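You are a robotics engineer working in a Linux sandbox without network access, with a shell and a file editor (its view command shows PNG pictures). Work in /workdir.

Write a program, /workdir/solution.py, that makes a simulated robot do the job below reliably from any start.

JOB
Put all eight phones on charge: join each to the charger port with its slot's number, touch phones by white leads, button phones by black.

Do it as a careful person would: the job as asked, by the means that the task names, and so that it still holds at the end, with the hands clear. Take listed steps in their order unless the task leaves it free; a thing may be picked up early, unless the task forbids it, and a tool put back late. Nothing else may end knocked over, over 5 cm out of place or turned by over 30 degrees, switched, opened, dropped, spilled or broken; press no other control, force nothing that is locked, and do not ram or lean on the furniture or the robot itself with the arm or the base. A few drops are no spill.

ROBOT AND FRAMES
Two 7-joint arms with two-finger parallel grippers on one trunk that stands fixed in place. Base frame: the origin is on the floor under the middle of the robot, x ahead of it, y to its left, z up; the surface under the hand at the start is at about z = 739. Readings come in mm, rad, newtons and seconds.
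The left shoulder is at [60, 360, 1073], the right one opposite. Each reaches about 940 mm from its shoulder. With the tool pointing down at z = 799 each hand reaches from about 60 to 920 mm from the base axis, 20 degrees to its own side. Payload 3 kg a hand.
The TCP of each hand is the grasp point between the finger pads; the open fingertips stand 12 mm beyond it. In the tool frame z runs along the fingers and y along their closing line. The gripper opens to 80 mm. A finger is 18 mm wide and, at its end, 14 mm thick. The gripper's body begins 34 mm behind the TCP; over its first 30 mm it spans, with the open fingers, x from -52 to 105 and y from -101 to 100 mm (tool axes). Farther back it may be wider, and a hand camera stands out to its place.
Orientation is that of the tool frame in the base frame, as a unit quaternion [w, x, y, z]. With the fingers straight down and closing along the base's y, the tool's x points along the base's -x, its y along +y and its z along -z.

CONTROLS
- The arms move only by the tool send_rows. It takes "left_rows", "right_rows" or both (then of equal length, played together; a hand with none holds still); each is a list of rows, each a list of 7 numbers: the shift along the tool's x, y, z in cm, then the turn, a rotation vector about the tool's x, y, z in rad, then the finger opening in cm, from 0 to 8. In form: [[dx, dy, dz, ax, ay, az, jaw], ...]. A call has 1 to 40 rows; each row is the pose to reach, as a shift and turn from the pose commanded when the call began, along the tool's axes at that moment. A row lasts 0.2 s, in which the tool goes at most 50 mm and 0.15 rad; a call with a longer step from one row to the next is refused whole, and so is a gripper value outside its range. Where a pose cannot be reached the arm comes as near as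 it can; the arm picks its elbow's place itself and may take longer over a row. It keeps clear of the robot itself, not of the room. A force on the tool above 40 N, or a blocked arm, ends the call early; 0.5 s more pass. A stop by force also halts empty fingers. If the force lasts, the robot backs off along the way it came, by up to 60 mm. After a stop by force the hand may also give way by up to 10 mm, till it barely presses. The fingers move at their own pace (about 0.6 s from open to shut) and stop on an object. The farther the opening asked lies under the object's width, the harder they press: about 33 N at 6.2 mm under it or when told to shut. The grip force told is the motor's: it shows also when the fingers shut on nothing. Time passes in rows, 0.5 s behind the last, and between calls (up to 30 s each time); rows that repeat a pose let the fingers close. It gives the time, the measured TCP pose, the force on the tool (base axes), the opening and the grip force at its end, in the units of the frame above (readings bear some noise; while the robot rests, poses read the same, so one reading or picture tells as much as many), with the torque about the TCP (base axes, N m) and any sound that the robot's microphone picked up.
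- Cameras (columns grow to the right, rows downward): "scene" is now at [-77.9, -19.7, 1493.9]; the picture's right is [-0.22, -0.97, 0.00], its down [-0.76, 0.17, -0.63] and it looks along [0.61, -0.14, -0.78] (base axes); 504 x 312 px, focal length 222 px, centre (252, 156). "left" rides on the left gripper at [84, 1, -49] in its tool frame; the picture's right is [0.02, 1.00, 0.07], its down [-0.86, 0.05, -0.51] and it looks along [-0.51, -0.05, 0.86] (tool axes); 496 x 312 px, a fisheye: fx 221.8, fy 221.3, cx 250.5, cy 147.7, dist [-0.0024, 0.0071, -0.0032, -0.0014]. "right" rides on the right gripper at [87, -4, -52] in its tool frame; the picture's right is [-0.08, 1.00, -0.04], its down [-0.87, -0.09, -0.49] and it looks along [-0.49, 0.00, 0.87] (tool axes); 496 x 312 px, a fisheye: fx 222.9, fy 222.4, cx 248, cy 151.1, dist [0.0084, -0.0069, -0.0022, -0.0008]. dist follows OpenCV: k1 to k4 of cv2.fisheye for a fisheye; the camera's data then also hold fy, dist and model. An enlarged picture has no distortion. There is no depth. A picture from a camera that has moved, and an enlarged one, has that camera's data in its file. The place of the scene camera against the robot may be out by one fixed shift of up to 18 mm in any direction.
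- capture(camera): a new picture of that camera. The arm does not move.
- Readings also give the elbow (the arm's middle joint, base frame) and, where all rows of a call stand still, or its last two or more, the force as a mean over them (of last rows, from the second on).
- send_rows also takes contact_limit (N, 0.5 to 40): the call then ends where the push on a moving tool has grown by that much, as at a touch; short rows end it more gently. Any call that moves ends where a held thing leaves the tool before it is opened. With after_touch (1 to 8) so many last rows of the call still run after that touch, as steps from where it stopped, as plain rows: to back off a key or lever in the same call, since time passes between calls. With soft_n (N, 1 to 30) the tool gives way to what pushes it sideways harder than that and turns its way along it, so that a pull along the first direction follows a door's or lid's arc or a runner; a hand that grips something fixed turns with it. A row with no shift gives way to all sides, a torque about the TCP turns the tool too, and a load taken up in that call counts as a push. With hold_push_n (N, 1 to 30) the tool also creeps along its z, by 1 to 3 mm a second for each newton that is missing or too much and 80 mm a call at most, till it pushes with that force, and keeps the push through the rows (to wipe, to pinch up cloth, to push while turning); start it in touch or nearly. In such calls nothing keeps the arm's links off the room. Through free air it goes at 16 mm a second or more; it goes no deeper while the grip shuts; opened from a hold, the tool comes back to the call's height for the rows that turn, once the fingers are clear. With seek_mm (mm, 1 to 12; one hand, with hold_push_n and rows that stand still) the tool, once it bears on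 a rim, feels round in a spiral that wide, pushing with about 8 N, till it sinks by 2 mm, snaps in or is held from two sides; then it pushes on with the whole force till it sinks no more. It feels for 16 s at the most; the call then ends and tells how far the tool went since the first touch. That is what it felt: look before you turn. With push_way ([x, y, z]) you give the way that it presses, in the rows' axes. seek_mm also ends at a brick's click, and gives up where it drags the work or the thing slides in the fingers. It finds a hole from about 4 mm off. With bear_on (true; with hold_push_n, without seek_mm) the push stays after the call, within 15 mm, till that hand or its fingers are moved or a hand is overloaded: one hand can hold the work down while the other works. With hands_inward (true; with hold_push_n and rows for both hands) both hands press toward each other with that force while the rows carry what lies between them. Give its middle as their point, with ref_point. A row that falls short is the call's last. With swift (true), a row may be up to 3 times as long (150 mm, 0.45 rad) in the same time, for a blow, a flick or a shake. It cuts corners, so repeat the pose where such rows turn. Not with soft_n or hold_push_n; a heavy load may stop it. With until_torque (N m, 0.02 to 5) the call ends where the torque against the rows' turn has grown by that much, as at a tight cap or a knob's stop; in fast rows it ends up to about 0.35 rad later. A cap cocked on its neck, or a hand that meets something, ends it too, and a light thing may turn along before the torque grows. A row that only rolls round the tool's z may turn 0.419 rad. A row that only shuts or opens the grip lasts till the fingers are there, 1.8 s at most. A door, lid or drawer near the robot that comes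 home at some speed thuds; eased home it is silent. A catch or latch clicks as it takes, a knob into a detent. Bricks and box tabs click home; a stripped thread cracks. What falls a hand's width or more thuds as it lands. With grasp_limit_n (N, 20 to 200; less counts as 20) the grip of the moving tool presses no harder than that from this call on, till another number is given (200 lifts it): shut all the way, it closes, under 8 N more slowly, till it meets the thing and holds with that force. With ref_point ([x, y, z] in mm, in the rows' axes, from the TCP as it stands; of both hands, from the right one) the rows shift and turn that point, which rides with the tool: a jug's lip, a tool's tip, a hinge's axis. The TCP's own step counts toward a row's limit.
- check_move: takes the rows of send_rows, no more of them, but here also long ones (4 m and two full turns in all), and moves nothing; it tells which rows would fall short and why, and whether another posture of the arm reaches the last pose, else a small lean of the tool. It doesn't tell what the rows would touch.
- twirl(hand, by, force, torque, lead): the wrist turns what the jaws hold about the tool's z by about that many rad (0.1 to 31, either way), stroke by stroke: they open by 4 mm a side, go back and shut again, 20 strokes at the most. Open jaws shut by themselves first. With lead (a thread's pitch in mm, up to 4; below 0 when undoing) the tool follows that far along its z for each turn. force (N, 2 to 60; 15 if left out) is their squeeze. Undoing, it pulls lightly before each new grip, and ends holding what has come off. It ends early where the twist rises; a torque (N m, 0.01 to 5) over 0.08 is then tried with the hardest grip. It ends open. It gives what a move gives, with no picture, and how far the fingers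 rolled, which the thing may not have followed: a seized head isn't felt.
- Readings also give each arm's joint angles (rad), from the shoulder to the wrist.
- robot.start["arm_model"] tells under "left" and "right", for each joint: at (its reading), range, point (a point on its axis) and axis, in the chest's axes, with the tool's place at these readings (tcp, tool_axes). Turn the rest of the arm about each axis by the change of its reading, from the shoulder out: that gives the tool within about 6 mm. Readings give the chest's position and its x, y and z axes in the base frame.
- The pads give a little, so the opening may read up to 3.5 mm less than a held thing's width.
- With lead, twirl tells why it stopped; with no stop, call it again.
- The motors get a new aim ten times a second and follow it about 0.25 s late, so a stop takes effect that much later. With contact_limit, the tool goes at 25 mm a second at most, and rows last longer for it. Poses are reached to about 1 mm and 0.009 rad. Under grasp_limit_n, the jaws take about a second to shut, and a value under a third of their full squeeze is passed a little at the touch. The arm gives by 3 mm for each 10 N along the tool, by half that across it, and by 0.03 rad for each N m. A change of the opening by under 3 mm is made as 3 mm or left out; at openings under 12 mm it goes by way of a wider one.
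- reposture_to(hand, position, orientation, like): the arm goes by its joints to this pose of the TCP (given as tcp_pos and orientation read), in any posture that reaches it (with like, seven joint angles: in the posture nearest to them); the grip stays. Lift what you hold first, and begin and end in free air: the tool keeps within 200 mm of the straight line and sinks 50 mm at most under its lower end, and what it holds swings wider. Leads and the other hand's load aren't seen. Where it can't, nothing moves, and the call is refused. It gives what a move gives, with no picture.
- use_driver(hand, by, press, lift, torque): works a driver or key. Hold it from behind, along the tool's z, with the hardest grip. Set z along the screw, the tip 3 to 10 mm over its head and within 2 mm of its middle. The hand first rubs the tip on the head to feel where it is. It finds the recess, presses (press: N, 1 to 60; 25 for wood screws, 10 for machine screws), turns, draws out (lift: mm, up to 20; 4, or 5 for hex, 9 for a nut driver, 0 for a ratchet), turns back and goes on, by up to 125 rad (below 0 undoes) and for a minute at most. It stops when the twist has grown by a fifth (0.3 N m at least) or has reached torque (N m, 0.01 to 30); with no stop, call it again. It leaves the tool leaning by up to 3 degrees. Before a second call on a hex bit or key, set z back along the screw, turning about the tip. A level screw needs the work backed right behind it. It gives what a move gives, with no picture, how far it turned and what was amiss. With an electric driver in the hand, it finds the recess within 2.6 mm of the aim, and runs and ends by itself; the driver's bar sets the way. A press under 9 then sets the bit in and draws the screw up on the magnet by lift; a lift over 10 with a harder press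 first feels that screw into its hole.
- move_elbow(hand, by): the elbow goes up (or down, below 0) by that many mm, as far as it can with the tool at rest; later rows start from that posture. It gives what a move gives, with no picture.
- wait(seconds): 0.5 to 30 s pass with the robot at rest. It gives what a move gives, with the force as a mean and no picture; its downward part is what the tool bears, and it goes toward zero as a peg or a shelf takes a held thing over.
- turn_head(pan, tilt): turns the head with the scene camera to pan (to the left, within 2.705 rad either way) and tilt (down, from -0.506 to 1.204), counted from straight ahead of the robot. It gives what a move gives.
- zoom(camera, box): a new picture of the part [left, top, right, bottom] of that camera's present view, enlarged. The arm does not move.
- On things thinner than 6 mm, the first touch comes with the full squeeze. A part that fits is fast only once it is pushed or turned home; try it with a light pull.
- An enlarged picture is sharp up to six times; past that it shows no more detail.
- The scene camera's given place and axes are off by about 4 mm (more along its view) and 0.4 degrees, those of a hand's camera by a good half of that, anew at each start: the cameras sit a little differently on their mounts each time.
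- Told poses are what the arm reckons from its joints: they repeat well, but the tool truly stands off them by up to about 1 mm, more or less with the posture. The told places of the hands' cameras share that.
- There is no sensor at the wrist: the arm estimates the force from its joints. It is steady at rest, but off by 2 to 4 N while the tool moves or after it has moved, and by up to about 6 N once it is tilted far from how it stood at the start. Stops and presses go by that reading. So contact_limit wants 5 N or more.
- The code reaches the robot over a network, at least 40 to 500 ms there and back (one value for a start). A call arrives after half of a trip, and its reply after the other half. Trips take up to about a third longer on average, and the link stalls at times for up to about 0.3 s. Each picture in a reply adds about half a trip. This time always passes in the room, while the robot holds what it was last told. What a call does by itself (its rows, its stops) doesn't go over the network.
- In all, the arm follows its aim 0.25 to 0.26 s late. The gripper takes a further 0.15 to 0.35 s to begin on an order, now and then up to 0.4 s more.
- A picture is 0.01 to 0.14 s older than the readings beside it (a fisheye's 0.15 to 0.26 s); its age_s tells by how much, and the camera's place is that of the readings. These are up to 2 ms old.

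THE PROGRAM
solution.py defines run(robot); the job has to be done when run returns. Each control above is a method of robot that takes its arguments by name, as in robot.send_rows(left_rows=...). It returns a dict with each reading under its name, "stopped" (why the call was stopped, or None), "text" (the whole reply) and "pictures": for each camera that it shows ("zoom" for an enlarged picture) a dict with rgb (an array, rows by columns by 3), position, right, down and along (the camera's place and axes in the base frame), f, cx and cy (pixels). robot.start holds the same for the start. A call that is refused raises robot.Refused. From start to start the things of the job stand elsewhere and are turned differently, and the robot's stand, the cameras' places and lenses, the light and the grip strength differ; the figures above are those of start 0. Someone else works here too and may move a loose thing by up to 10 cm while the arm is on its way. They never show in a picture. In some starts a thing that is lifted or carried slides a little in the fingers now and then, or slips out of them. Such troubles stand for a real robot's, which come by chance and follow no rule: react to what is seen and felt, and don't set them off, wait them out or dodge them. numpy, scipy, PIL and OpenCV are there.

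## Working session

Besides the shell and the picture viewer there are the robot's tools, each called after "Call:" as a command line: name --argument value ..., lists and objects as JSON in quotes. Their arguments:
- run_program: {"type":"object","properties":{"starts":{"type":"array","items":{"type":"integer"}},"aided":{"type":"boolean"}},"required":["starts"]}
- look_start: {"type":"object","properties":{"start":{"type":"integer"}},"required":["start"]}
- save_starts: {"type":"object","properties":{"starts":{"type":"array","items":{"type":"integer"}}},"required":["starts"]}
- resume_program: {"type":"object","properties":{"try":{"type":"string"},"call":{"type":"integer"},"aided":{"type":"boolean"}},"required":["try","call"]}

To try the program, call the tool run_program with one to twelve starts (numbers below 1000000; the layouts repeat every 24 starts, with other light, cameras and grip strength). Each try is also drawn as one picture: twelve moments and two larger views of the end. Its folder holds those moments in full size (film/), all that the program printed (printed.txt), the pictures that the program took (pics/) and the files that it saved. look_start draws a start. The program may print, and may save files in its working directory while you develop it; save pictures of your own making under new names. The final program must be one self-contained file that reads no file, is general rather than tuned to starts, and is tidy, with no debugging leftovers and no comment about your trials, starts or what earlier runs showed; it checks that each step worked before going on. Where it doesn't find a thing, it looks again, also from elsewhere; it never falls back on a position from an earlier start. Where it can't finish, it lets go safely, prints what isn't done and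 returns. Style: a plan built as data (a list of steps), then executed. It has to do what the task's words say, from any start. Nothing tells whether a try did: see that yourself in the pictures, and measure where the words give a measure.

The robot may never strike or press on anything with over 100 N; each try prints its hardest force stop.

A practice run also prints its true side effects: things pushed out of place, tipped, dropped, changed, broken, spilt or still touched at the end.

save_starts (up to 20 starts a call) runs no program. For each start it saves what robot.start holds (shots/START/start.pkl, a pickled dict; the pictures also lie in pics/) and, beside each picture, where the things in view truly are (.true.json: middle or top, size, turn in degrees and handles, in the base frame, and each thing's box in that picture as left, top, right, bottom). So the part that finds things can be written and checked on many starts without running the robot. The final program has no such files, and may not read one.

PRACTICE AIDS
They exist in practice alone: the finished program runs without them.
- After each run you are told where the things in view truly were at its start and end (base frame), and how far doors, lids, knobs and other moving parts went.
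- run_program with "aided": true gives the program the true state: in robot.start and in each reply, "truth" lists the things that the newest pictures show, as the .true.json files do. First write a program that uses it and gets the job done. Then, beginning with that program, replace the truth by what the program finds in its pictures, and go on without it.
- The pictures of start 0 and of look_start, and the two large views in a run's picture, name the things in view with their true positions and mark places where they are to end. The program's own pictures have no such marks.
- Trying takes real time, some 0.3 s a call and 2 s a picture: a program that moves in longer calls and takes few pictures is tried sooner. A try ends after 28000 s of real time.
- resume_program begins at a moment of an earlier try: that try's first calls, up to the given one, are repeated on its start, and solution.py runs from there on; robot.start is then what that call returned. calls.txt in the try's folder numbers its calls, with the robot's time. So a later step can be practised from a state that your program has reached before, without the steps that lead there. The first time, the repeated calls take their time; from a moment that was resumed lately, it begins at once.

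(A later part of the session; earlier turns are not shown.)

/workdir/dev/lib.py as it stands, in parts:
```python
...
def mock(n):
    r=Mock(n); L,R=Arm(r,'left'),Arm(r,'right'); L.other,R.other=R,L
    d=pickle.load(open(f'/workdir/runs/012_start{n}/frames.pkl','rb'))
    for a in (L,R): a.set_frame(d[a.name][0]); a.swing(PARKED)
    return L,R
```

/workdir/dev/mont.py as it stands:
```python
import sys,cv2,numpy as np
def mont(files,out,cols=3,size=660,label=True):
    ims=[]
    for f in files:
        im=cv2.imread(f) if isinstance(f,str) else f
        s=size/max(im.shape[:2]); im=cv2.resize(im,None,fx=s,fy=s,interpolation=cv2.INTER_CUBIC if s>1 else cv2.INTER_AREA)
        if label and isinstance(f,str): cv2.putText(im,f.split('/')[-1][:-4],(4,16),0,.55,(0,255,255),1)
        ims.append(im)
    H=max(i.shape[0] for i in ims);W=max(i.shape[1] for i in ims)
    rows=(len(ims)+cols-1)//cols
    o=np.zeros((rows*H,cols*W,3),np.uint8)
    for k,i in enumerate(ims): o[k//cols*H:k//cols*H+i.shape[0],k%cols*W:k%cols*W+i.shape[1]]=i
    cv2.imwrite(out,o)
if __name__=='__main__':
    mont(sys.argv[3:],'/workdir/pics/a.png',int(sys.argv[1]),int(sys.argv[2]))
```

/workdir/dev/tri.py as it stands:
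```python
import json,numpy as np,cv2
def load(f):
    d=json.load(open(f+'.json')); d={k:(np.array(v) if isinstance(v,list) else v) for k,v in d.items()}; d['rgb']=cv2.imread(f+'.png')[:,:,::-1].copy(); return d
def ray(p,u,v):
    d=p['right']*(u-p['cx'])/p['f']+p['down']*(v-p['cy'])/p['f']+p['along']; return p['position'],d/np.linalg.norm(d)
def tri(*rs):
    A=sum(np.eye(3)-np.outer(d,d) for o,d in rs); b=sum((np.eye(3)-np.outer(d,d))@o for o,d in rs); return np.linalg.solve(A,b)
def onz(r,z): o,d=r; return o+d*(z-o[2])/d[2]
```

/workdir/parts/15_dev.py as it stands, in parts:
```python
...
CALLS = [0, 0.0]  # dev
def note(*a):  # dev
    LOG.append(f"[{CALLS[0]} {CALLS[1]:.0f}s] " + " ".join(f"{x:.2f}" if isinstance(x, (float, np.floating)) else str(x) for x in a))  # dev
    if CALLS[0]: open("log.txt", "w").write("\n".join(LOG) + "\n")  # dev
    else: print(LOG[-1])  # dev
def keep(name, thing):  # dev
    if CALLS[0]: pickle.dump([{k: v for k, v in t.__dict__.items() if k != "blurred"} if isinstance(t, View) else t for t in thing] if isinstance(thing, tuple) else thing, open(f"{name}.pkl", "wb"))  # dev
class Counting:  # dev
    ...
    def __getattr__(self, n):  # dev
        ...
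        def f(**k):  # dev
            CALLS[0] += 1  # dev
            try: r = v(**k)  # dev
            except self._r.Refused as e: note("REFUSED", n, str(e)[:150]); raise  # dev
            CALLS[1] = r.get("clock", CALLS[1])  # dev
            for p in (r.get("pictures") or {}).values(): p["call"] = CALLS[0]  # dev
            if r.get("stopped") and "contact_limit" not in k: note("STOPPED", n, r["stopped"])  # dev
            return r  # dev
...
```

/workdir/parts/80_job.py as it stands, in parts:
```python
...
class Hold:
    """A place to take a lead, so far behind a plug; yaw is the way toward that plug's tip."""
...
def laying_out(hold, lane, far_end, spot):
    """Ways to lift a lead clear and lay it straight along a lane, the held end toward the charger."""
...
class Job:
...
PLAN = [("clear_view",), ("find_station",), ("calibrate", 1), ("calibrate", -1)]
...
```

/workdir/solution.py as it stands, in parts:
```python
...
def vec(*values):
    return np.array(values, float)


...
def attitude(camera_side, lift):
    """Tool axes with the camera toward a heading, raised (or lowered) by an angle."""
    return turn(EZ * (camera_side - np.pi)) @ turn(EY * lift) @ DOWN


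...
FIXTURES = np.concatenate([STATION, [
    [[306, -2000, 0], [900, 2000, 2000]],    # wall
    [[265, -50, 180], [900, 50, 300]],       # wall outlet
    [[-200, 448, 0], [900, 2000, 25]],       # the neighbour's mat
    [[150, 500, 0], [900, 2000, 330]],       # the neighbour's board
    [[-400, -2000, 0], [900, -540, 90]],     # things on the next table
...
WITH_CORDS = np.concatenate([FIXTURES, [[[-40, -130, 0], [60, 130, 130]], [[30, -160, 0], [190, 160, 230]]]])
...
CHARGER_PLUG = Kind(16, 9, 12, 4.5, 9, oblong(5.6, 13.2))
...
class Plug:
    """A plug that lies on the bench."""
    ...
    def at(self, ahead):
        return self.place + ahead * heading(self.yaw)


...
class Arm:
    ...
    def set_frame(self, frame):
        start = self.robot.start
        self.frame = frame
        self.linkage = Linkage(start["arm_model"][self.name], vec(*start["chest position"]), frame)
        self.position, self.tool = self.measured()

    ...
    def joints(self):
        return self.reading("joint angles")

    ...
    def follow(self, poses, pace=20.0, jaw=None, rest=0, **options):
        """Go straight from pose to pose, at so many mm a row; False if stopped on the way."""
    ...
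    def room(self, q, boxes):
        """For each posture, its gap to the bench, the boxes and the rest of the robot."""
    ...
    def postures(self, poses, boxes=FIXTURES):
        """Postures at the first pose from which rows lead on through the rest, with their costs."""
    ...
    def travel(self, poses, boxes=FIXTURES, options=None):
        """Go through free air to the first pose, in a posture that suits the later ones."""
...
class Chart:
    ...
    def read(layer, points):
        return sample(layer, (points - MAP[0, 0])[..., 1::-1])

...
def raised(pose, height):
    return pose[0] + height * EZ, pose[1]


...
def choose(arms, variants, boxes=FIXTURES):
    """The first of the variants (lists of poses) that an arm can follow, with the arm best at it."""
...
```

```bash
cd /workdir && cat parts/65_chart.py parts/70_handle.py
```

```text
# ---------------------------------------------------------------- finding the leads

MAP = grid(np.arange(-230, 330), np.arange(-520, 520), [4])[:, :, 0]


def hidden(points, eye, boxes):
    """Which points have one of the boxes between them and the eye."""
    result = np.zeros(points.shape[:-1], bool)
    for box in boxes:
        ends = [(corner - points) / (eye - points + 1e-6) for corner in box]
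        result |= np.minimum(*ends).max(-1).clip(0) < np.maximum(*ends).min(-1)
    return result


def plug_pattern(kind):
    """Points on and around a lying plug, and how much of each it covers."""
    points = grid(np.arange(-46, 23), span(14, 1), [0]).reshape(-1, 3)
    x, y = points[:, 0], np.abs(points[:, 1])
    half = np.select([x > kind.pin, x > 0, x >= -BODY, x >= -BODY - SLEEVE],
                     [-9, kind.pin_width / 2, kind.width / 2 + 0.3, 2.8], 1.7)
    cover = cv2.GaussianBlur(np.clip(half - y + 0.5, 0, 1).reshape(69, 29), (0, 0), 0.9).ravel()
    near = (x < kind.pin + 8) & (y < np.where(x < -BODY - SLEEVE, 7, kind.width / 2 + 5))
    return points[near], cover[near]


class Chart:
    """The bench from above, a pixel to the mm, with the leads that stand out from it."""

    def __init__(self, views):
        image, total = np.zeros(MAP.shape), np.zeros(MAP.shape[:2])
        for view in views:
            pixels = view.pixels(MAP)
            weight = np.clip(np.minimum(pixels, view.size - 1 - pixels).min(-1) / 30, 0, 1)
            weight *= (view.focal / 500) ** 4
            image += view.at_pixels(pixels, 0.7) * weight[..., None]
            total += weight
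        self.eye = views[0].place
        self.seen = (total > 0) & ~hidden(MAP, self.eye, [*STATION + [[-2], [2]], MAINS_CORD])
        self.seen &= MAP[..., 1] * np.sign(self.eye[1]) > -40
        self.bench = self.seen & ((MAP[..., :2] > BENCH_TOP[0]) & (MAP[..., :2] < BENCH_TOP[1])).all(-1)
        self.image = image / (total[..., None] + 1e-9)
        red, green, blue = np.moveaxis(np.log(self.image + 8), -1, 0)
        self.bright = self.standing_out((green + blue) / 2)
        self.dark = self.standing_out(-red)
        self.grey = self.standing_out(blue - red)
        self.cords = {"white": self.bright.clip(0, 1),
                      "black": np.sqrt(self.dark.clip(0) * (self.grey + 0.03).clip(0))}
        covered = (self.bright > 0.45) | (self.grey * (self.dark.clip(0) + 0.3) > 0.08)
        self.clutter = np.float32(covered & self.bench)

    def standing_out(self, layer):
        """A layer less the bare bench around each point."""
        usual = np.median(layer[self.bench])
        coded = np.where(self.bench, np.clip(128 + 110 * (layer - usual), 0, 255),
                         255 * (MAP.sum(-1) % 2))
        ground = (cv2.medianBlur(coded.astype(np.uint8), 51) - 127.5) / 110 + usual
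        return ((layer - ground) * self.seen).astype(np.float32)

    @staticmethod
    def read(layer, points):
        return sample(layer, (points - MAP[0, 0])[..., 1::-1])

    def plug_near(self, spot, kind, colour):
        """The plug of that kind which matches best around a spot."""
        layer = self.bright if colour == "white" else self.grey
        points, cover = plug_pattern(kind)
        points = points + BODY / 2 * EX
        yaw = 0.0
        for shifts, turns, stride in ((grid(span(8, 2), span(2, 2), [0]), span(180, 10), 3),
                                      (grid(span(2, 1), span(1.5, 0.75), [0]), span(8, 2), 1)):
            shifts, yaws = shifts.reshape(-1, 3), yaw + np.radians(turns)
            across = np.swapaxes(turn(yaws[:, None] * EZ), 1, 2)
            values = self.read(layer, spot + (shifts[:, None] + points[::stride]) @ across[:, None])
            values = values.clip(-0.05)
            likeness = (unit(values - values.mean(-1, keepdims=True))
                        @ unit(cover[::stride] - cover[::stride].mean()))
            i, j = np.unravel_index(likeness.argmax(), likeness.shape)
            spot, yaw = spot + shifts[j] @ across[i], yaws[i]
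        place = vec(*spot[:2], kind.thick / 2) + BODY / 2 * heading(yaw)
        return Plug(kind, colour, place, yaw, likeness[i, j])

    def plugs(self, colour, least=0.75):
        """The loose plugs of one colour."""
        layer, faintest = (self.bright, 0.4) if colour == "white" else (self.grey, 0.1)
        disc = cv2.getStructuringElement(cv2.MORPH_ELLIPSE, (7, 7))
        thick = cv2.GaussianBlur(cv2.morphologyEx(layer * self.bench, cv2.MORPH_OPEN, disc), (0, 0), 6)
        peaks = (thick == cv2.dilate(thick, np.ones((9, 9)))) & (thick > faintest / 2)
        found = [self.plug_near(spot, kind, colour)
                 for spot in MAP[peaks][np.argsort(-thick[peaks])[:40]]
                 for kind in (CHARGER_PLUG, PHONE_PLUGS[colour])]
        kept = []
        for plug in sorted(found, key=lambda plug: -plug.likeness):
            tail = plug.at(np.arange(-45, -10)[:, None])
            is_white = np.median(self.read(self.bright, tail)) > 0.45
            apart = [np.linalg.norm(plug.at(-BODY / 2) - other.at(-BODY / 2)) for other in kept]
            if plug.likeness > least and is_white == (colour == "white") and min(apart, default=99) > 10:
                kept.append(plug)
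        return kept

    def trace(self, plug, end=None):
        """The cord from a plug on, in steps of 4 mm, and how plainly it shows (up to an end plug)."""
        layer, in_sight = self.cords[plug.colour], np.float32(self.bench)
        full = np.median(self.read(layer, plug.at(-BODY - SLEEVE - np.arange(8)[:, None]))) + 1e-3
        tracks, angles, scores = plug.at(-BODY - SLEEVE)[None, None], vec(plug.yaw + np.pi), vec(0)
        bends, last_bends, arrivals = span(0.45, 0.05), vec(0), []
        for step in range(1, int(CORD / 4) + 5):
            tried = angles[:, None] + bends
            points, aside = tracks[:, -1:] + 4 * heading(tried), 4 * heading(tried + np.pi / 2)
            on, left, right = (np.minimum(self.read(layer, points + way * aside) / full, 1.1)
                               for way in (0, 1, -1))
            gain = np.where(self.read(in_sight, points) > 0.5, on - 0.4 * np.minimum(left, right), 0.55)
            totals = scores[:, None] + gain - 2 * bends ** 2 - 12 * (bends - last_bends[:, None]) ** 2
            if end:
                to_go = np.linalg.norm(points - end.at(-BODY - SLEEVE), axis=-1)
                totals -= 0.3 * (to_go - max(CORD + 8 - 4 * step, 5)).clip(0)
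            order = np.argsort(-totals, axis=None)[:4000]
            cells = np.rint(np.dstack([points[..., :2] / 2.5, tried / 0.2])).reshape(-1, 3)[order]
            order = order[np.sort(np.unique(cells @ (1e6, 1e3, 1), return_index=True)[1])[:700]]
            i, j = np.unravel_index(order, totals.shape)
            tracks = np.concatenate([tracks[i], points[i, j, None]], 1)
            angles, scores, last_bends = tried[i, j], totals[i, j], bends[j]
            if end and abs(4 * step - CORD) < 20:
                there = (to_go[i, j] < 5) & (np.cos(angles - end.yaw) > 0.8)
                arrivals += list(zip(tracks[there], scores[there] / step))
        return max(arrivals, key=lambda arrival: arrival[1], default=(tracks[0], 0.0))

    def littered(self, centre, yaw, along, across, but=()):
        """How many square mm of leads lie in two strips beside a line, but for one given cord."""
        points = grid(np.arange(*along), np.r_[np.arange(*across), -np.arange(*across)], [0])
        points = centre + points.reshape(-1, 3) @ turn(EZ * yaw).T
        points = points[self.read(self.clutter, points) > 0.5]
        if len(but) and len(points):
            points = points[np.linalg.norm((points[:, None] - but)[..., :2], axis=-1).min(1) > 11]
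        return len(points)


# ---------------------------------------------------------------- handling a plug

LEAN = np.radians(50)   # of the fingers over a lying plug; a quarter turn less stands it upright
GRIP_BACK = 18.0
UPRIGHT = np.column_stack([-EZ, -EY, -EX])
PROBES = [(0, 0), (1.5, 0), (-1.5, 0), (3, 0), (-3, 0), (0, 1.3), (0, -1.3), (4.5, 0), (-4.5, 0)]


def finger_drop(tool):
    """How far the fingers reach under the TCP."""
    return 12 * abs(tool[2, 2]) + 9 * abs(tool[2, 0])


def raised(pose, height):
    return pose[0] + height * EZ, pose[1]


def plug_edges(kind):
    """The outline of a plug as seen on its broad side."""
    half, top = kind.width / 2, kind.thick / 2 - 1
    pin_half, pin_top = kind.pin_width / 2, kind.pin_thick / 2 - 0.5
    edges = np.array([[(-1.5, half, top), (-6, half, top)], [(-6, half, top), (-BODY + 1.5, half, top)],
                      [(0, 0, top), (0, half - 1.5, top)], [(-BODY, 3, top), (-BODY, half - 1, top)],
                      [(1, pin_half, pin_top), (kind.pin - 2, pin_half, pin_top)],
                      [(kind.pin, 0, pin_top / 2), (kind.pin, pin_half * 0.6, pin_top / 2)]])
    return np.concatenate([edges, edges * (1, -1, 1)])


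def fit_plug(view, kind, pose, limits):
    """The plug's pose near a given one, and how well it shows; limits in mm and rad along its axes."""
    edges = plug_edges(kind)

    def outline(values):
        moved = edges @ np.swapaxes(turn(values[:, 3:]), 1, 2)[:, None] + values[:, None, None, :3]
        return pose[0] + moved @ pose[1].T

    values, score = fit_outline([view], outline, limits, limits[:2].max())
    note("fit", view.picture["call"], kind.width, score, values[:3], np.degrees(values[3:]))  # dev
    keep(f"fit{view.picture['call']}", (view, kind.width, nested(pose, (values[:3], turn(values[3:]))), pose, limits))  # dev
    return nested(pose, (values[:3], turn(values[3:]))), score


def look_closer(arm, plug):
    """Correct the place of the plug that lies under the hand."""
    pose, score = fit_plug(arm.look(plug.at(-8), 34), plug.kind,
                           (plug.place, turn(EZ * plug.yaw)), vec(6, 6, 0, 0, 0, 0.15))
    if score < 0.3:
        raise Setback("the plug is not where it was")
    plug.place, plug.yaw = pose[0], rotvec_of(pose[1])[2]


def touch_bench(arm, pose):
    """Bring the open fingers down till they rest on something; returns how far above the pose."""
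    if not arm.follow([raised(pose, 20), raised(pose, 6)], pace=10):
        raise Setback("the fingers met something above the bench")
    arm.follow([raised(pose, -6)], pace=1.0, contact_limit=6)
    note("touch", arm.measured()[0][2] - pose[0][2], arm.force)  # dev
    return arm.measured()[0][2] - pose[0][2]


def close_on(arm, width):
    arm.glide(jaw=0, rest=2)
    note("closed", width, arm.opening, arm.reading("finger_force"))  # dev
    check_grip(arm, width)


def check_grip(arm, width):
    if abs(arm.opening + 0.8 - width) > 1.2:
        raise Setback("the fingers do not hold what they should")


def grasp_pose(plug):
    tool = attitude(plug.yaw, LEAN)
    return vec(*plug.at(-GRIP_BACK)[:2], finger_drop(tool)), tool


def relative(pose, hand):
    return (pose[0] - hand[0]) @ hand[1], hand[1].T @ pose[1]


def pick(arm, plug):
    """From above the plug, take it with leaning fingers; returns its pose in the tool frame."""
    arm.follow([raised(grasp_pose(plug), 25)], jaw=plug.kind.width + 8)
    look_closer(arm, plug)
    grasp = grasp_pose(plug)
    floor = touch_bench(arm, grasp)
    arm.follow([raised(grasp, floor + 0.6)])
    close_on(arm, plug.kind.width)
    on_cord = floor > 2
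    lying = (plug.place + (floor - 3.3 * on_cord) * EZ, turn(EZ * plug.yaw))
    place, axes = relative(lying, arm.measured())
    return place * (1, 0, 1), axes


def measure_held(arm, kind, held):
    """Look how the plug sits in the fingers now."""
    check_grip(arm, kind.width)
    expected = nested(arm.measured(), held)
    view = arm.look(expected[0] - 6 * expected[1][:, 0], 27)
    fit_plug(view, kind, expected, vec(5, 2, 4, 0, 0.2, 0.02))  # dev
    pose, score = fit_plug(view, kind, expected, vec(5, 2, 0, 0, 0, 0.02))
    return relative((pose[0], expected[1]), arm.measured())


def poised(mouth, kind, held, depth=0.0):
    """The tool's pose that has the plug upright with its tip that deep in the mouth."""
    tool = UPRIGHT @ held[1].T
    return mouth + (kind.pin - depth) * EZ - tool @ held[0], tool


def seat(arm, mouth, kind, held):
    """From just above the mouth, feel the held plug in and push it till it snaps home."""
    def push(aim, depth):
        arm.follow([poised(aim, kind, held, depth)], pace=1.5)
        check_grip(arm, kind.width)
        off = arm.measured()[0] - poised(aim, kind, held)[0]
        note("  push", aim[:2] - mouth[:2], depth, "off", off, arm.force, "snap" in arm.reply["text"])  # dev
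        return off * (1, 1, 0), -off[2], "heard: snap" in arm.reply["text"]

    lag, _, _ = push(mouth, -2.5)
    for probe in PROBES:
        aim = mouth + vec(*probe, 0) - lag
        push(aim, -2.5)
        unloaded, depth = arm.force[2], 6.0
        _, sunk, snapped = push(aim, depth)
        while sunk > 1.4 and not snapped and arm.force[2] - unloaded < 29 and depth < kind.pin + 17:
            depth += 2.5
            _, sunk, snapped = push(aim, depth)
        if snapped:
            note("SEATED", kind.width, probe, sunk, arm.force[2] - unloaded)  # dev
            return
        push(aim, -2.5)
    raise Setback("the plug does not go in")


def let_go(arm, kind, aside):
    """Open the fingers a little and draw them off the seated plug, away from its neighbour."""
    arm.glide(arm.measured()[0])
    arm.glide(arm.position + 0.7 * aside * EY, jaw=kind.width + 2.6, rest=2)
    arm.glide(arm.position + vec(-16, 0, 2), pace=8)


def choose(arms, variants, boxes=FIXTURES):
    """The first of the variants (lists of poses) that an arm can follow, with the arm best at it."""
    for poses in variants:
        options = {arm: arm.postures(poses, boxes) for arm in arms}
        able = [arm for arm in arms if options[arm]]
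        note("options", {arm.name: [round(float(c), 1) for c, _ in options[arm][:3]] for arm in arms})  # dev
        if able:
            arm = min(able, key=lambda arm: options[arm][0][0])
            return arm, poses, options[arm]
    return None


def survey(arm):
    """Chart the bench on the arm's own side."""
    arm.other.park()
    arm.travel([(vec(100, arm.side * 230, 390), attitude(arm.side * np.pi / 2, 0.17))], WITH_CORDS)
    tiles = [(50, 200, 340), (-75, 90, 165), (-75, 340, 165), (180, 340, 165), (200, 120, 165)]
    chart = Chart([arm.look(vec(x, arm.side * y, 0), radius) for x, y, radius in tiles])
    cv2.imwrite(f"chart{CALLS[0]:04d}.png", chart.image[::-1, ::-1, ::-1].astype(np.uint8))  # dev
    return chart
```

```bash
cd /workdir && cat parts/80_job.py; cat dev/lib.py
```

```text
# ---------------------------------------------------------------- moving a lead on the bench

@dataclass
class Hold:
    """A place to take a lead, so far behind a plug; yaw is the way toward that plug's tip."""
    behind: float
    centre: np.ndarray
    yaw: float
    width: float
    camera_side: float
    lift: float
    litter: float

    def pose(self, centre, turned=0.0):
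        tool = attitude(self.camera_side + turned, self.lift)
        return vec(*(centre - 5 * tool[:, 2])[:2], finger_drop(tool)), tool


def holds_on(chart, plug, cord):
    """The places where the hand has room to take the lead, the best first."""
    holds = []
    for flip, lift in ((0, 0), (np.pi, 0), (0, LEAN), (np.pi, -0.3)):
        half = plug.kind.width / 2
        litter = chart.littered(plug.at(-11), plug.yaw, (-10, 11), (half + 3.5, half + 19))
        holds.append(Hold(0, plug.at(-11), plug.yaw, 2 * half, plug.yaw + flip, lift, litter))
    for i in range(4, 60, 3):
        yaw = np.arctan2(*(cord[i - 2] - cord[i + 2])[1::-1])
        if chart.read(chart.clutter, cord[i - 2:i + 3]).min() > 0.5:
            for skew in (0, 0.5, -0.5):
                litter = chart.littered(cord[i], yaw + skew, (-10, 11), (6 + 10 * abs(skew), 26))
                holds += [Hold(21 + 4 * i, cord[i], yaw + skew, 3.5, yaw + skew + flip, 0, litter)
                          for flip in (0, np.pi) if litter < 10]
    roomy = [hold for hold in holds
             if box_gap(placed(HAND, *hold.pose(hold.centre)), HAND[:, 3], FIXTURES) > 5]
    return sorted(roomy, key=lambda hold: hold.behind + min(hold.litter, 50))


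def clear_spot(chart, cord, spots, wanted):
    """The spot, near the one wanted, that has the least of other leads around it."""
    return min(spots.reshape(-1, 3), key=lambda spot: np.linalg.norm(spot - wanted) + 0.6 * chart.littered(
        spot, np.pi / 2, (-25, 26), (0.5, 36), cord))


def laying_out(hold, lane, far_end, spot):
    """Ways to lift a lead clear and lay it straight along a lane, the held end toward the charger."""
    start, height = hold.pose(hold.centre), 440 - min(hold.behind, 180)
    above = vec(min(start[0][0], 180), np.sign(start[0][1]) * max(abs(start[0][1]), 280), height)
    hang = vec(far_end[0], far_end[1] - 70 * lane, height)
    corners = [vec(-90, -200 * lane, height + 30), vec(-90, 200 * lane, height + 30)] * int(above[1] * lane < 0)
    least = wrapped(-lane * np.pi / 2 - hold.yaw)
    for tilt in (0, 0.35, 0.7):
        for turned in (least, least - np.copysign(2 * np.pi, least))[:1 + (abs(least) > 2)]:
            leaning = turn(EX * lane * tilt)
            tools = [leaning @ attitude(hold.camera_side + share * turned, 0) for share in (0, 0.5, 1)]
            end = hold.pose(spot + lane * min(hold.behind, 60) * EY, turned)
            yield [raised(start, 110), start, raised(start, 50), (above, attitude(hold.camera_side, 0)),
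                   *[(corner, tools[0]) for corner in corners],
                   (((corners or [above])[-1] + hang) / 2, tools[1]), (hang, tools[2]),
                   (hang - 75 * EZ, tools[2]), raised(end, 50), end]


def shifting(hold, lane, spot):
    """Ways to lay the free end of a plugged lead on a spot in the lane, pointing outward."""
    start = hold.pose(hold.centre)
    turned = wrapped(lane * np.pi / 2 - hold.yaw)
    end = hold.pose(spot - lane * hold.behind * EY, turned)
    yield [raised(start, 110), start, raised(start, 70),
           ((start[0] + end[0]) / 2 + 80 * EZ, attitude(hold.camera_side + turned / 2, 0)),
           raised(end, 50), end]


def move_lead(arms, plug, holds, ways):
    """Take the lead at the first hold that an arm can manage, and put it down another way."""
    for hold in holds[:12]:
        choice = choose(arms, ways(hold))
        if choice:
            break
    else:
        raise Setback("no hand has room to take the lead")
    arm, poses, options = choice
    note("move_lead", arm.name, plug.colour, plug.kind.width, plug.place, np.degrees(plug.yaw), "hold", hold.behind, hold.lift, hold.litter, "to", poses[-1][0])  # dev
    arm.other.park()
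    arm.travel(poses, WITH_CORDS, options)
    arm.follow([raised(poses[1], 30)], jaw=hold.width + (8 if hold.behind == 0 else 17))
    if hold.behind == 0:
        look_closer(arm, plug)
        hold.centre = plug.at(-11)
    grasp = hold.pose(hold.centre)
    rise = max(touch_bench(arm, grasp) + 0.7, 4.5 if hold.litter >= 10 else -9)
    arm.follow([raised(grasp, rise)])
    close_on(arm, hold.width)
    if not arm.follow(poses[2:-3], pace=25, rest=3):
        raise Setback("the hand was stopped with the lead")
    check_grip(arm, hold.width)
    arm.robot.zoom(camera="scene", box=[126, 78, 378, 234])  # dev
    arm.follow([*poses[-3:-1], raised(poses[-1], 14)])
    arm.follow([raised(poses[-1], rise + 2)], pace=5)
    arm.glide(jaw=hold.width + 12, rest=2)
    arm.glide(arm.position + 100 * EZ, pace=30)


# ---------------------------------------------------------------- plugging in

def carrying(plug, mouth, approaches):
    """Ways to take a lying plug and bring it upright to the mouth, by one of the approaches."""
    grasp = grasp_pose(plug)
    end = poised(mouth, plug.kind, relative((plug.place, turn(EZ * plug.yaw)), grasp))
    for approach in approaches:
        entry = end[0] + approach[0]
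        middle = vec(min(entry[0] - 25, -20), (grasp[0][1] + entry[1]) / 2, entry[2])
        halfway = attitude(plug.yaw + wrapped(np.pi - plug.yaw) / 2, 0)
        yield [raised(grasp, 100), grasp, raised(grasp, 60), (middle, halfway),
               *[(end[0] + offset, end[1]) for offset in approach], raised(end, -plug.kind.pin)]


def plug_in(arm, plug, poses, mouth, aside):
    """From above the plug, take it along the poses and seat it in the mouth."""
    kind = plug.kind
    held = pick(arm, plug)
    views = []
    for part in (poses[2:5], poses[5:6]):
        if not arm.follow(part):
            raise Setback("the hand was stopped with the plug")
        views.append(arm.look(mouth, 20))
    held = measure_held(arm, kind, held)
    found, score = find_rim(views, mouth, kind.rim, 3.5, 3.5)
    note("mouth", arm.name, views[0].picture["call"], found - mouth, score, arm.joints)  # dev
    mouth = found if score > 0.42 else mouth
    if kind is CHARGER_PLUG:
        start = poses[5][0] - poses[6][0]
        arm.follow([poised(mouth + vec(x, y, 0), kind, held, -1.5)
                    for x, y in (start[:2], (0, 2.5 * aside))], pace=6)
    seat(arm, mouth, kind, held)
    let_go(arm, kind, aside)
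    arm.look(mouth + 12 * EZ, 40)  # dev
    arm.follow([(arm.position + vec(-14, 8 * aside, 45), attitude(np.pi, -0.55)),
                (arm.position + vec(-30, 20 * aside, 130), attitude(np.pi, -0.2))])


class Job:
    def __init__(self, robot):
        self.robot = robot
        self.arms = left, right = Arm(robot, "left"), Arm(robot, "right")
        left.other, right.other = right, left
        self.arm_at = {1: left, -1: right}
        self.plugged = set()

    def clear_view(self):
        for arm in self.arms:
            if not arm.swing(PARKED):
                raise Setback(f"the {arm.name} arm can't be parked")

    def find_station(self):
        find_station(self.robot, self.arms)

    def calibrate(self, side):
        calibrate(self.arm_at[side])

    def takeable(self, chart, plug, mouth, approaches):
        half = plug.kind.width / 2
        litter = chart.littered(plug.at(-GRIP_BACK), plug.yaw, (-5, 12), (half + 3.5, half + 19))
        note("takeable?", plug.kind.width, plug.place, np.degrees(plug.yaw), plug.likeness, "litter", litter)  # dev
        return litter < 10 and choose(self.arms, carrying(plug, mouth, approaches))

    def plug_charger(self, number, lane, side):
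        colour, port, laid_at = COLOURS[number], PORTS[number], None
        aside = (number + 1 in self.plugged) - (number - 1 in self.plugged)
        approaches = [[vec(-ahead, 12 * lane, 55), vec(-ahead, offset * (aside or lane), 8)]
                      for ahead, offset in ((40, 2.5), (20, 2.5), (0, 12))]
        for _ in range(6):
            chart = survey(self.arm_at[side])
            plugs = chart.plugs(colour)
            chargers = [plug for plug in plugs if plug.kind is CHARGER_PLUG] or plugs
            note("plugs", number, [(p.kind.width, p.place[:2].round().tolist(), round(float(p.likeness), 2)) for p in plugs])  # dev
            if not chargers:
                side = -side
                continue
            if laid_at is None:
                plug = min(chargers, key=lambda plug: plug.place[0] + 2 * chart.littered(
                    plug.at(-11), plug.yaw, (-10, 11), (11.5, 27)))
            else:
                plug = min(chargers, key=lambda plug: np.linalg.norm(plug.place - laid_at))
                choice = np.linalg.norm(plug.place - laid_at) < 50 and self.takeable(chart, plug, port, approaches)
                if choice:
                    arm, poses, options = choice
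                    arm.other.park()
                    arm.travel(poses, WITH_CORDS, options)
                    plug_in(arm, plug, poses, port, aside)
                    self.plugged.add(number)
                    return
            cord = np.vstack([plug.at(vec(5, -5, -15, -25)[:, None]), chart.trace(plug)[0]])
            reach = min(lane * port[1] + 370, 400)
            far_end = clear_spot(chart, cord, grid(np.arange(-120, -29, 15), [lane * reach], [0]),
                                 vec(-70, lane * reach, 0))
            spot = clear_spot(chart, cord, grid(np.arange(-135, -64, 10), lane * vec(120, 140, 160, 180), [0]),
                              vec(-70, lane * 130, 0))
            holds = holds_on(chart, plug, cord[4:])
            move_lead(self.arms, plug, holds, lambda hold: laying_out(hold, lane, far_end, spot))
            side, laid_at = lane, spot
        raise Setback(f"no {colour} lead could be taken")

    def plug_phone(self, number, lane):
        colour, port = COLOURS[number], PORTS[number]
        approaches = [[vec(-25, 0, 45), vec(-4, 0, 8)]]
        for _ in range(5):
            chart = survey(self.arm_at[lane])
            plugs = chart.plugs(colour)
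            ends = [plug for plug in plugs if plug.kind is not CHARGER_PLUG
                    and np.linalg.norm(plug.place - port) < CORD + 60]
            note("plugs", number, [(p.kind.width, p.place[:2].round().tolist(), round(float(p.likeness), 2)) for p in plugs])  # dev
            if not ends:
                raise Setback("the lead's free end is not to be seen")
            taken = {end: max([chart.trace(plug, end)[1] for plug in plugs if plug.kind is CHARGER_PLUG],
                              default=0) for end in ends}
            note("taken", [round(float(t), 2) for t in taken.values()])  # dev
            plug = min(ends, key=lambda end: taken[end] - 2 * end.likeness)
            choice = self.takeable(chart, plug, SOCKETS[number], approaches)
            if choice:
                arm, poses, options = choice
                arm.other.park()
                arm.travel(poses, WITH_CORDS, options)
                plug_in(arm, plug, poses, arm.sockets[number], 0)
                return
            cord = np.vstack([plug.at(vec(5, -5, -15, -25)[:, None]), chart.trace(plug)[0]])
            reach = min(lane * port[1] + 310, 380)
            spot = clear_spot(chart, cord[:40], grid(np.arange(-130, -9, 10), lane * (reach - vec(0, 25, 50, 75)), [0]),
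                              vec(-60, lane * reach, 0))
            move_lead(self.arms, plug, holds_on(chart, plug, cord[4:]), lambda hold: shifting(hold, lane, spot))
        raise Setback("the lead's free end could not be taken")

    def withdraw(self):
        for arm in self.arms:
            arm.park()


PLAN = [("clear_view",), ("find_station",), ("calibrate", 1), ("calibrate", -1)]
for number, lane, side in ((7, -1, -1), (8, -1, -1), (6, 1, 1), (5, 1, 1), (4, 1, -1), (3, 1, -1), (2, 1, 1), (1, 1, 1)):
    PLAN += [("plug_charger", number, lane, side), ("plug_phone", number, lane)]
PLAN += [("withdraw",)]


def run(robot):
    robot = Counting(robot)  # dev
    job = Job(robot)
    for name, *arguments in PLAN:
        note("STEP", name, *arguments)  # dev
        keep(f"state{CALLS[0]}", {arm.name: (arm.frame, arm.mount_error, arm.sockets) for arm in job.arms})  # dev
        try:
            getattr(job, name)(*arguments)
        except Setback as setback:
            print("Not done:", name, *arguments, setback)
            note("SETBACK", setback)  # dev
            return
import glob,sys,json,os,time,pickle
for _f in sorted(glob.glob('/workdir/parts/*.py')): exec(compile(open(_f).read(),_f,'exec'))
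sys.path.insert(0,'/workdir/dev')
from tri import load
from mont import mont
np.set_printoptions(precision=2,suppress=True,linewidth=170)
def save(img,name='a'): cv2.imwrite(f'/workdir/pics/{name}.png',np.clip(img,0,255).astype(np.uint8)[:,:,::-1])
def tile(ims,cols):
    H=max(i.shape[0] for i in ims);W=max(i.shape[1] for i in ims);rows=-(-len(ims)//cols)
    o=np.zeros((rows*(H+2),cols*(W+2),3),np.float32)
    for k,i in enumerate(ims): o[k//cols*(H+2):k//cols*(H+2)+i.shape[0],k%cols*(W+2):k%cols*(W+2)+i.shape[1]]=i
    return o
def picof(run,call):
    calls=[l.split() for l in open(f'{run}/calls.txt')]
    z=[int(c[0]) for c in calls if len(c)>3 and c[3]=='zoom']
    files=sorted(glob.glob(f'{run}/pics/*_zoom.png'),key=lambda f:int(os.path.basename(f).split('_')[0]))
    z=z[len(z)-len(files):]
    return load(files[z.index(call)][:-4])
def px(p,s=1): return (int(round((519-p[1])*s)),int(round((329-p[0])*s)))
def draw(chart,plugs=(),lines=(),layer=None):
    im=np.ascontiguousarray(np.clip((chart.image if layer is None else np.dstack([layer]*3))[::-1,::-1],0,255).astype(np.uint8))
    for l in lines:
        for p in l: cv2.circle(im,px(p),1,(0,255,255),-1)
    for p in plugs:
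        c=(255,0,0) if p.kind is CHARGER_PLUG else (0,255,0)
        cv2.line(im,px(p.at(-24)),px(p.at(0)),c,1);cv2.circle(im,px(p.at(p.kind.pin)),2,c,-1)
        cv2.putText(im,f'{p.likeness:.2f}',px(p.place+vec(12,20,0)),0,.4,c,1)
    return im
def charts(s,r='012'):
    run=f'runs/{r}_start{s}';d=pickle.load(open(run+'/frames.pkl','rb'))
    return {n:Chart([View(picof(run,k),d[n][0],d[n][1]) for k in d[n][2]]) for n in d}
KINDS={16:CHARGER_PLUG,12:PHONE_PLUGS['white'],10:PHONE_PLUGS['black'],9.5:PHONE_PLUGS['black'],12.4:PHONE_PLUGS['white']}
def asview(d):
    v=View.__new__(View); v.__dict__.update(d); v.blurred={}; return v
def overlay(v,edges,s=1,col=(0,255,0)):
    im=cv2.resize(np.ascontiguousarray(v.picture['rgb']),None,fx=s,fy=s,interpolation=cv2.INTER_CUBIC)
    for a,b in (v.pixels(edges)+.5)*s-.5: cv2.line(im,tuple(int(x*16) for x in a),tuple(int(x*16) for x in b),col,1,cv2.LINE_AA,4)
    return im
def fits(run):
    for f in sorted(glob.glob(run+'/fit*.pkl'),key=lambda f:int(f.split('fit')[-1][:-4])):
        d,w,pose=pickle.load(open(f,'rb'))[:3]; yield asview(d),KINDS[w],pose
class Mock:
    class Refused(Exception): pass
    def __init__(s,n):
        s.start=pickle.load(open(f'/workdir/shots/{n}/start.pkl','rb')); s.state=dict(s.start); s.n=0
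        s.link={h:Linkage(s.start['arm_model'][h],vec(*s.start['chest position']),BASE) for h in ('left','right')}
    def put(s,h,q):
        p,T=[a[0] for a in s.link[h].forward(np.array(q)[None])[:2]]
        s.state=dict(s.state,**{h+'_joint angles':list(q),h+'_tcp_pos':p,h+'_orientation':np.roll(Rotation.from_matrix(T).as_quat(),1)},stopped=None,text=''); s.n+=1; return s.state
    def reposture_to(s,hand,position,orientation,like): return s.put(hand,like)
    def send_rows(s,**k):
        h='left' if 'left_rows' in k else 'right'; q=np.array(s.state[h+'_joint angles'])[None]; p,T=[a[0] for a in s.link[h].forward(q)[:2]]; ok=True
        for r in np.array(k[h+'_rows']): q,g=s.link[h].inverse(q,p+T@r[:3]*10,T@turn(r[3:6]),5); ok&=g[0]
        r=s.put(h,q[0]); r['text']='' if ok else 'out of reach'; return r
def mock(n):
    r=Mock(n); L,R=Arm(r,'left'),Arm(r,'right'); L.other,R.other=R,L
    d=pickle.load(open(f'/workdir/runs/012_start{n}/frames.pkl','rb'))
    for a in (L,R): a.set_frame(d[a.name][0]); a.swing(PARKED)
    return L,R
```

```bash
cd /workdir && ls runs/014_start3 runs/014_start3/film runs/014_start3/pics | head -80; tail -15 runs/014_start3/calls.txt | cut -c1-200
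```

```text
runs/014_start3:
calls.txt
chart0048.png
film
film.png
fit52.pkl
log.txt
pics
printed.txt
solution.py
state2.pkl
state22.pkl
state3.pkl
state42.pkl

runs/014_start3/film:
00_0s.png
01_5s.png
02_18s.png
03_25s.png
04_36s.png
05_47s.png
06_55s.png
07_75s.png
08_81s.png
09_87s.png
10_98s.png
11_103s.png

runs/014_start3/pics:
000_left.json
000_left.png
000_right.json
000_right.png
000_scene.json
000_scene.png
004_zoom.json
004_zoom.png
009_zoom.json
009_zoom.png
011_zoom.json
011_zoom.png
012_zoom.json
012_zoom.png
013_zoom.json
013_zoom.png
016_zoom.json
016_zoom.png
017_zoom.json
017_zoom.png
018_zoom.json
018_zoom.png
022_zoom.json
022_zoom.png
023_zoom.json
023_zoom.png
024_zoom.json
024_zoom.png
026_zoom.json
026_zoom.png
034_zoom.json
034_zoom.png
036_zoom.json
036_zoom.png
037_zoom.json
037_zoom.png
038_zoom.json
038_zoom.png
041_zoom.json
041_zoom.png
042_zoom.json
042_zoom.png
043_zoom.json
043_zoom.png
046_zoom.json
046_zoom.png
047_zoom.json
047_zoom.png
048_zoom.json
048_zoom.png
48 69.2 s zoom
49 75.2 s reposture_to
50 77.5 s reposture_to
51 79.1 s send_rows
52 79.4 s zoom
53 81.1 s send_rows
54 83.8 s send_rows
55 84.8 s send_rows
56 86.5 s send_rows
57 92.5 s send_rows
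58 92.8 s zoom
59 98.5 s send_rows
60 99.9 s send_rows
61 101.6 s send_rows
62 103.3 s send_rows
```

View /workdir/start0/pics/000_scene.png

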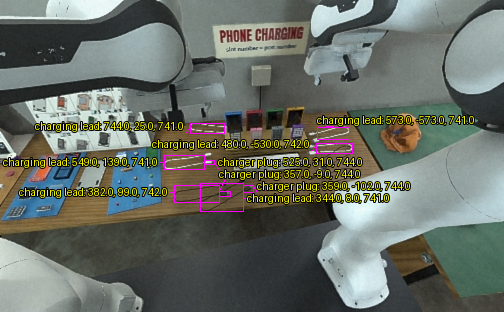

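View /workdir/runs/014_start3/film.png

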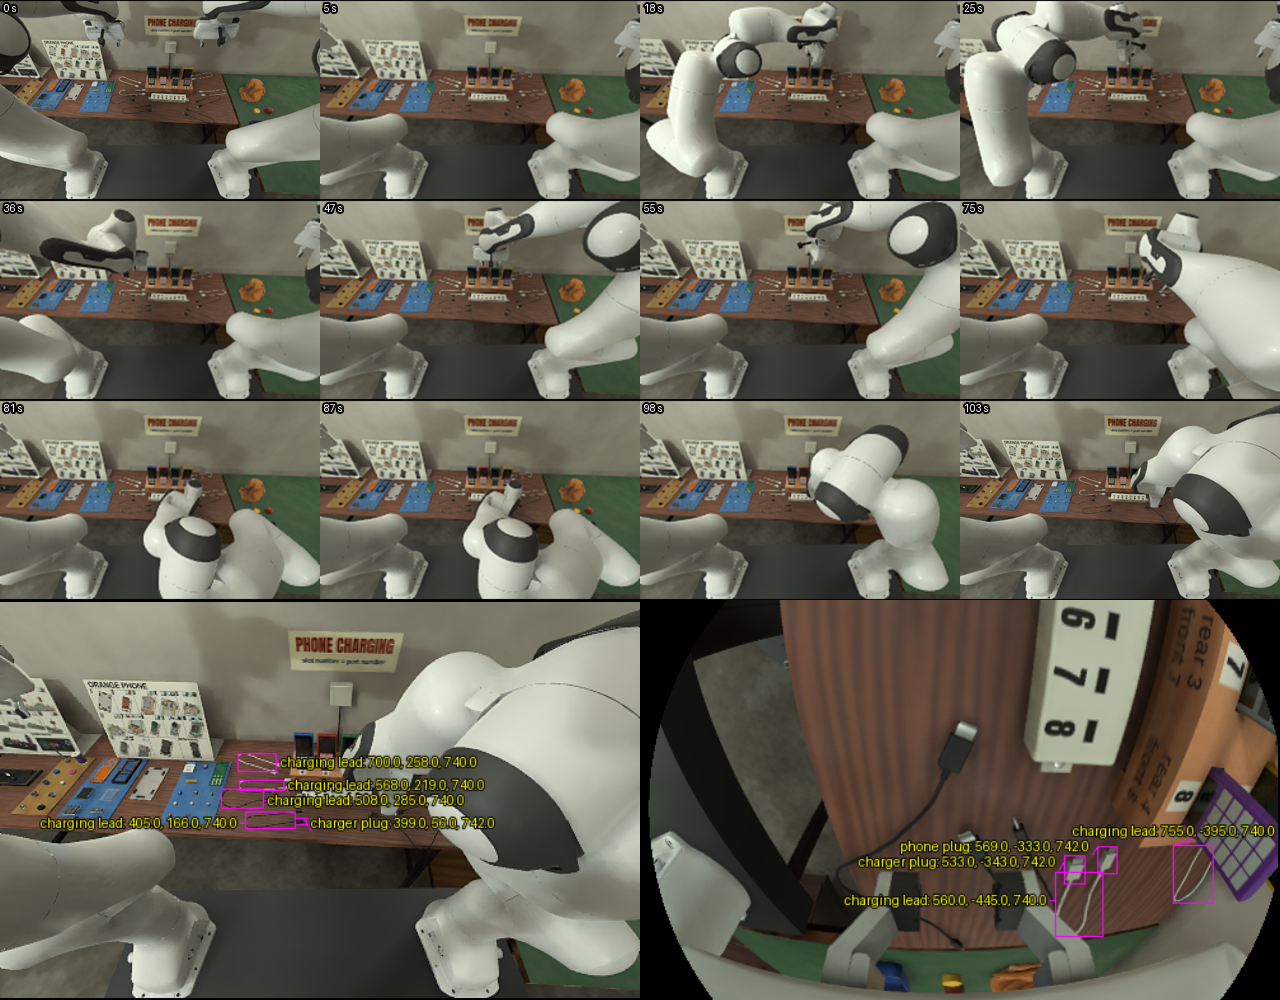

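View /workdir/runs/014_start1/chart0073.png

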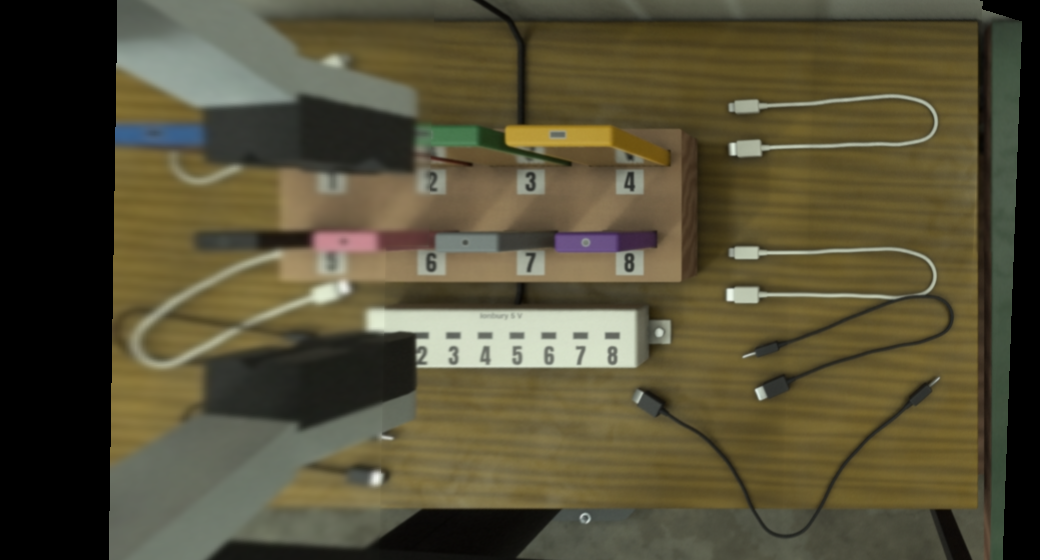

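```bash
cd /workdir && cat >> parts/15_dev.py <<'EOF'
RESUME = None  # dev
def snapshot(job, index):  # dev
    start = {k: v for k, v in job.robot.start.items() if k not in ("truth", "text")}  # dev
    start["pictures"] = {n: dict(p, rgb=p["rgb"].shape) for n, p in start["pictures"].items()}  # dev
    keep(f"state{CALLS[0]}", dict(index=index, start=start, job={k: v for k, v in job.__dict__.items() if k not in ("robot", "arms", "arm_at")},  # dev
         arms={a.name: {k: v for k, v in a.__dict__.items() if k not in ("robot", "other", "reply", "linkage", "random", "lens")} for a in job.arms}))  # dev
def dev_start(robot):  # dev
    robot = Counting(robot)  # dev
    if not RESUME: return robot, Job(robot), 0  # dev
    import base64  # dev
    state, now = pickle.loads(base64.b64decode(RESUME[1])), robot.start  # dev
    for p in state["start"]["pictures"].values(): p["rgb"] = np.zeros(p["rgb"], np.uint8)  # dev
    robot.start = state["start"]  # dev
    job = Job(robot)  # dev
    job.__dict__.update(state["job"])  # dev
    CALLS[:] = RESUME[0], now["clock"]  # dev
    for a in job.arms:  # dev
        a.__dict__.update(state["arms"][a.name])  # dev
        a.reply = now if "left_tcp_pos" in now else robot.wait(seconds=0.5)  # dev
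        a.set_frame(a.frame)  # dev
        a.jaw = min(a.opening, 80)  # dev
    return robot, job, state["index"]  # dev
EOF
python - <<'EOF'
p='/workdir/parts/80_job.py'; s=open(p).read()
i=s.index('def run(robot):')
s=s[:i]+'''def run(robot):
    robot, job, first = dev_start(robot)  # dev
    for index, (name, *arguments) in list(enumerate(PLAN))[first:]:
        note("STEP", name, *arguments)  # dev
        snapshot(job, index)  # dev
        try:
            getattr(job, name)(*arguments)
        except Setback as setback:
            print("Not done:", name, *arguments, setback)
            note("SETBACK", setback, [a.joints for a in job.arms])  # dev
            return
'''
open(p,'w').write(s)
EOF
cat > dev/mk.py <<'EOF'
"""mk.py [run call] [extra.py]: builds solution.py, with the state for a resume"""
import sys,glob,base64,re
a=sys.argv[1:]
src=''.join(open(f).read() for f in sorted(glob.glob('/workdir/parts/*.py')))
if a and a[-1].endswith('.py'): src+='\n'+open(a.pop()).read()
if a:
    run,call=a[0],int(a[1])
    n=max(k for k in (int(re.findall(r'state(\d+)',f)[0]) for f in glob.glob(f'/workdir/runs/{run}/state*.pkl')) if k<=call)
    src=src.replace('RESUME = None',f'RESUME = ({call}, {base64.b64encode(open(f"/workdir/runs/{run}/state{n}.pkl","rb").read())!r})')
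    print('state',n)
compile(src,'solution.py','exec')
open('/workdir/solution.py','w').write(src)
EOF
cat > /tmp/t.py <<'EOF'
exec(open('/workdir/dev/lib.py').read())
L,R=mock(3)
R.travel([(vec(100, -230, 390), attitude(-np.pi / 2, 0.17))], WITH_CORDS)
plug=Plug(CHARGER_PLUG,'black',vec(-128.24,-108.66,4.5),np.radians(70),1)
hold=Hold(0,plug.at(-11),plug.yaw,16,plug.yaw,0,0)
arm,poses,opt=choose([L,R],laying_out(hold,-1,vec(-70,-400,0),vec(-75,-140,0)))
arm.travel(poses,WITH_CORDS,opt)
for p in poses[1:]+[raised(poses[-1],100)]:
    print(arm.follow([p]),arm.joints,arm.room(arm.joints[None],WITH_CORDS),arm.room(arm.joints[None],FIXTURES))
ps=[(vec(100, -230, 390), attitude(-np.pi / 2, 0.17))]
print(R.postures(ps,WITH_CORDS)[:4])
t=time.time()
try: R.travel(ps, WITH_CORDS)
except Setback as e: print(e)
print(time.time()-t)
EOF
python /tmp/t.py
```

```text
[0 0s] options {'left': [], 'right': [6.9, 8.3, 8.8]}
True [-1.   -1.21  1.97  2.66  1.75  1.07  1.49] [-2.56] [3.]
True [-0.91 -1.16  1.8   2.72  1.6   1.1   1.54] [-2.56] [18.44]
True [-0.98 -1.15  0.61  2.48  0.55  1.7   1.37] [75.86] [75.86]
True [-1.   -1.01  0.62  2.43  0.52  1.61  1.2 ] [102.14] [102.14]
True [-1.02 -0.87  0.64  2.38  0.47  1.53  1.04] [135.25] [135.25]
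True [-1.   -0.87  0.72  2.55  0.54  1.35  1.02] [126.66] [126.66]
True [-1.4  -0.6   2.02  2.63  1.21  0.57  1.19] [-5.] [28.82]
True [-1.58 -0.71  2.24  2.55  1.41  0.55  1.05] [-9.83] [3.]
True [-1.15 -0.5   1.72  2.68  0.97  0.62  1.35] [3.] [61.48]
[(np.float64(3.2042506353977855), array([-1.47,  0.44,  1.8 ,  1.97, -0.59,  1.4 , -0.99])), (np.float64(3.219738710345904), array([-0.83, -0.12,  0.94,  2.  , -0.08,  1.24, -1.38])), (np.float64(3.228340515074037), array([-1.32, -0.37,  1.32,  2.  ,  0.19,  1.26, -1.58])), (np.float64(3.3868506173140855), array([-2.  ,  0.12,  2.19,  1.99, -0.27,  1.27, -1.23]))]
0.18626141548156738
```

```bash
cd /workdir && python - <<'EOF'
p='/workdir/parts/15_dev.py'; s=open(p).read()
s=s.replace('''            CALLS[1] = r.get("clock", CALLS[1])  # dev
''','''            CALLS[1] = r.get("clock", CALLS[1])  # dev
            with open("trace.pkl", "ab") as out: pickle.dump((CALLS[0], n, k, {a: b for a, b in r.items() if a != "pictures"}), out)  # dev
''')
s=s.replace('''except self._r.Refused as e: note("REFUSED", n, str(e)[:150]); raise  # dev''','''except self._r.Refused as e: note("REFUSED", n, str(e)[:150]); raise  # dev''')
open(p,'w').write(s)
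EOF
python dev/mk.py; grep -n "reposture" runs/014_start1/calls.txt | tail -4; tail -3 runs/014_start1/calls.txt
```

```text
68:68 102.3 s reposture_to
74:74 107.3 s reposture_to
75:75 110.5 s reposture_to
76:76 112.7 s reposture_to
74 107.3 s reposture_to
75 110.5 s reposture_to
76 112.7 s reposture_to
```

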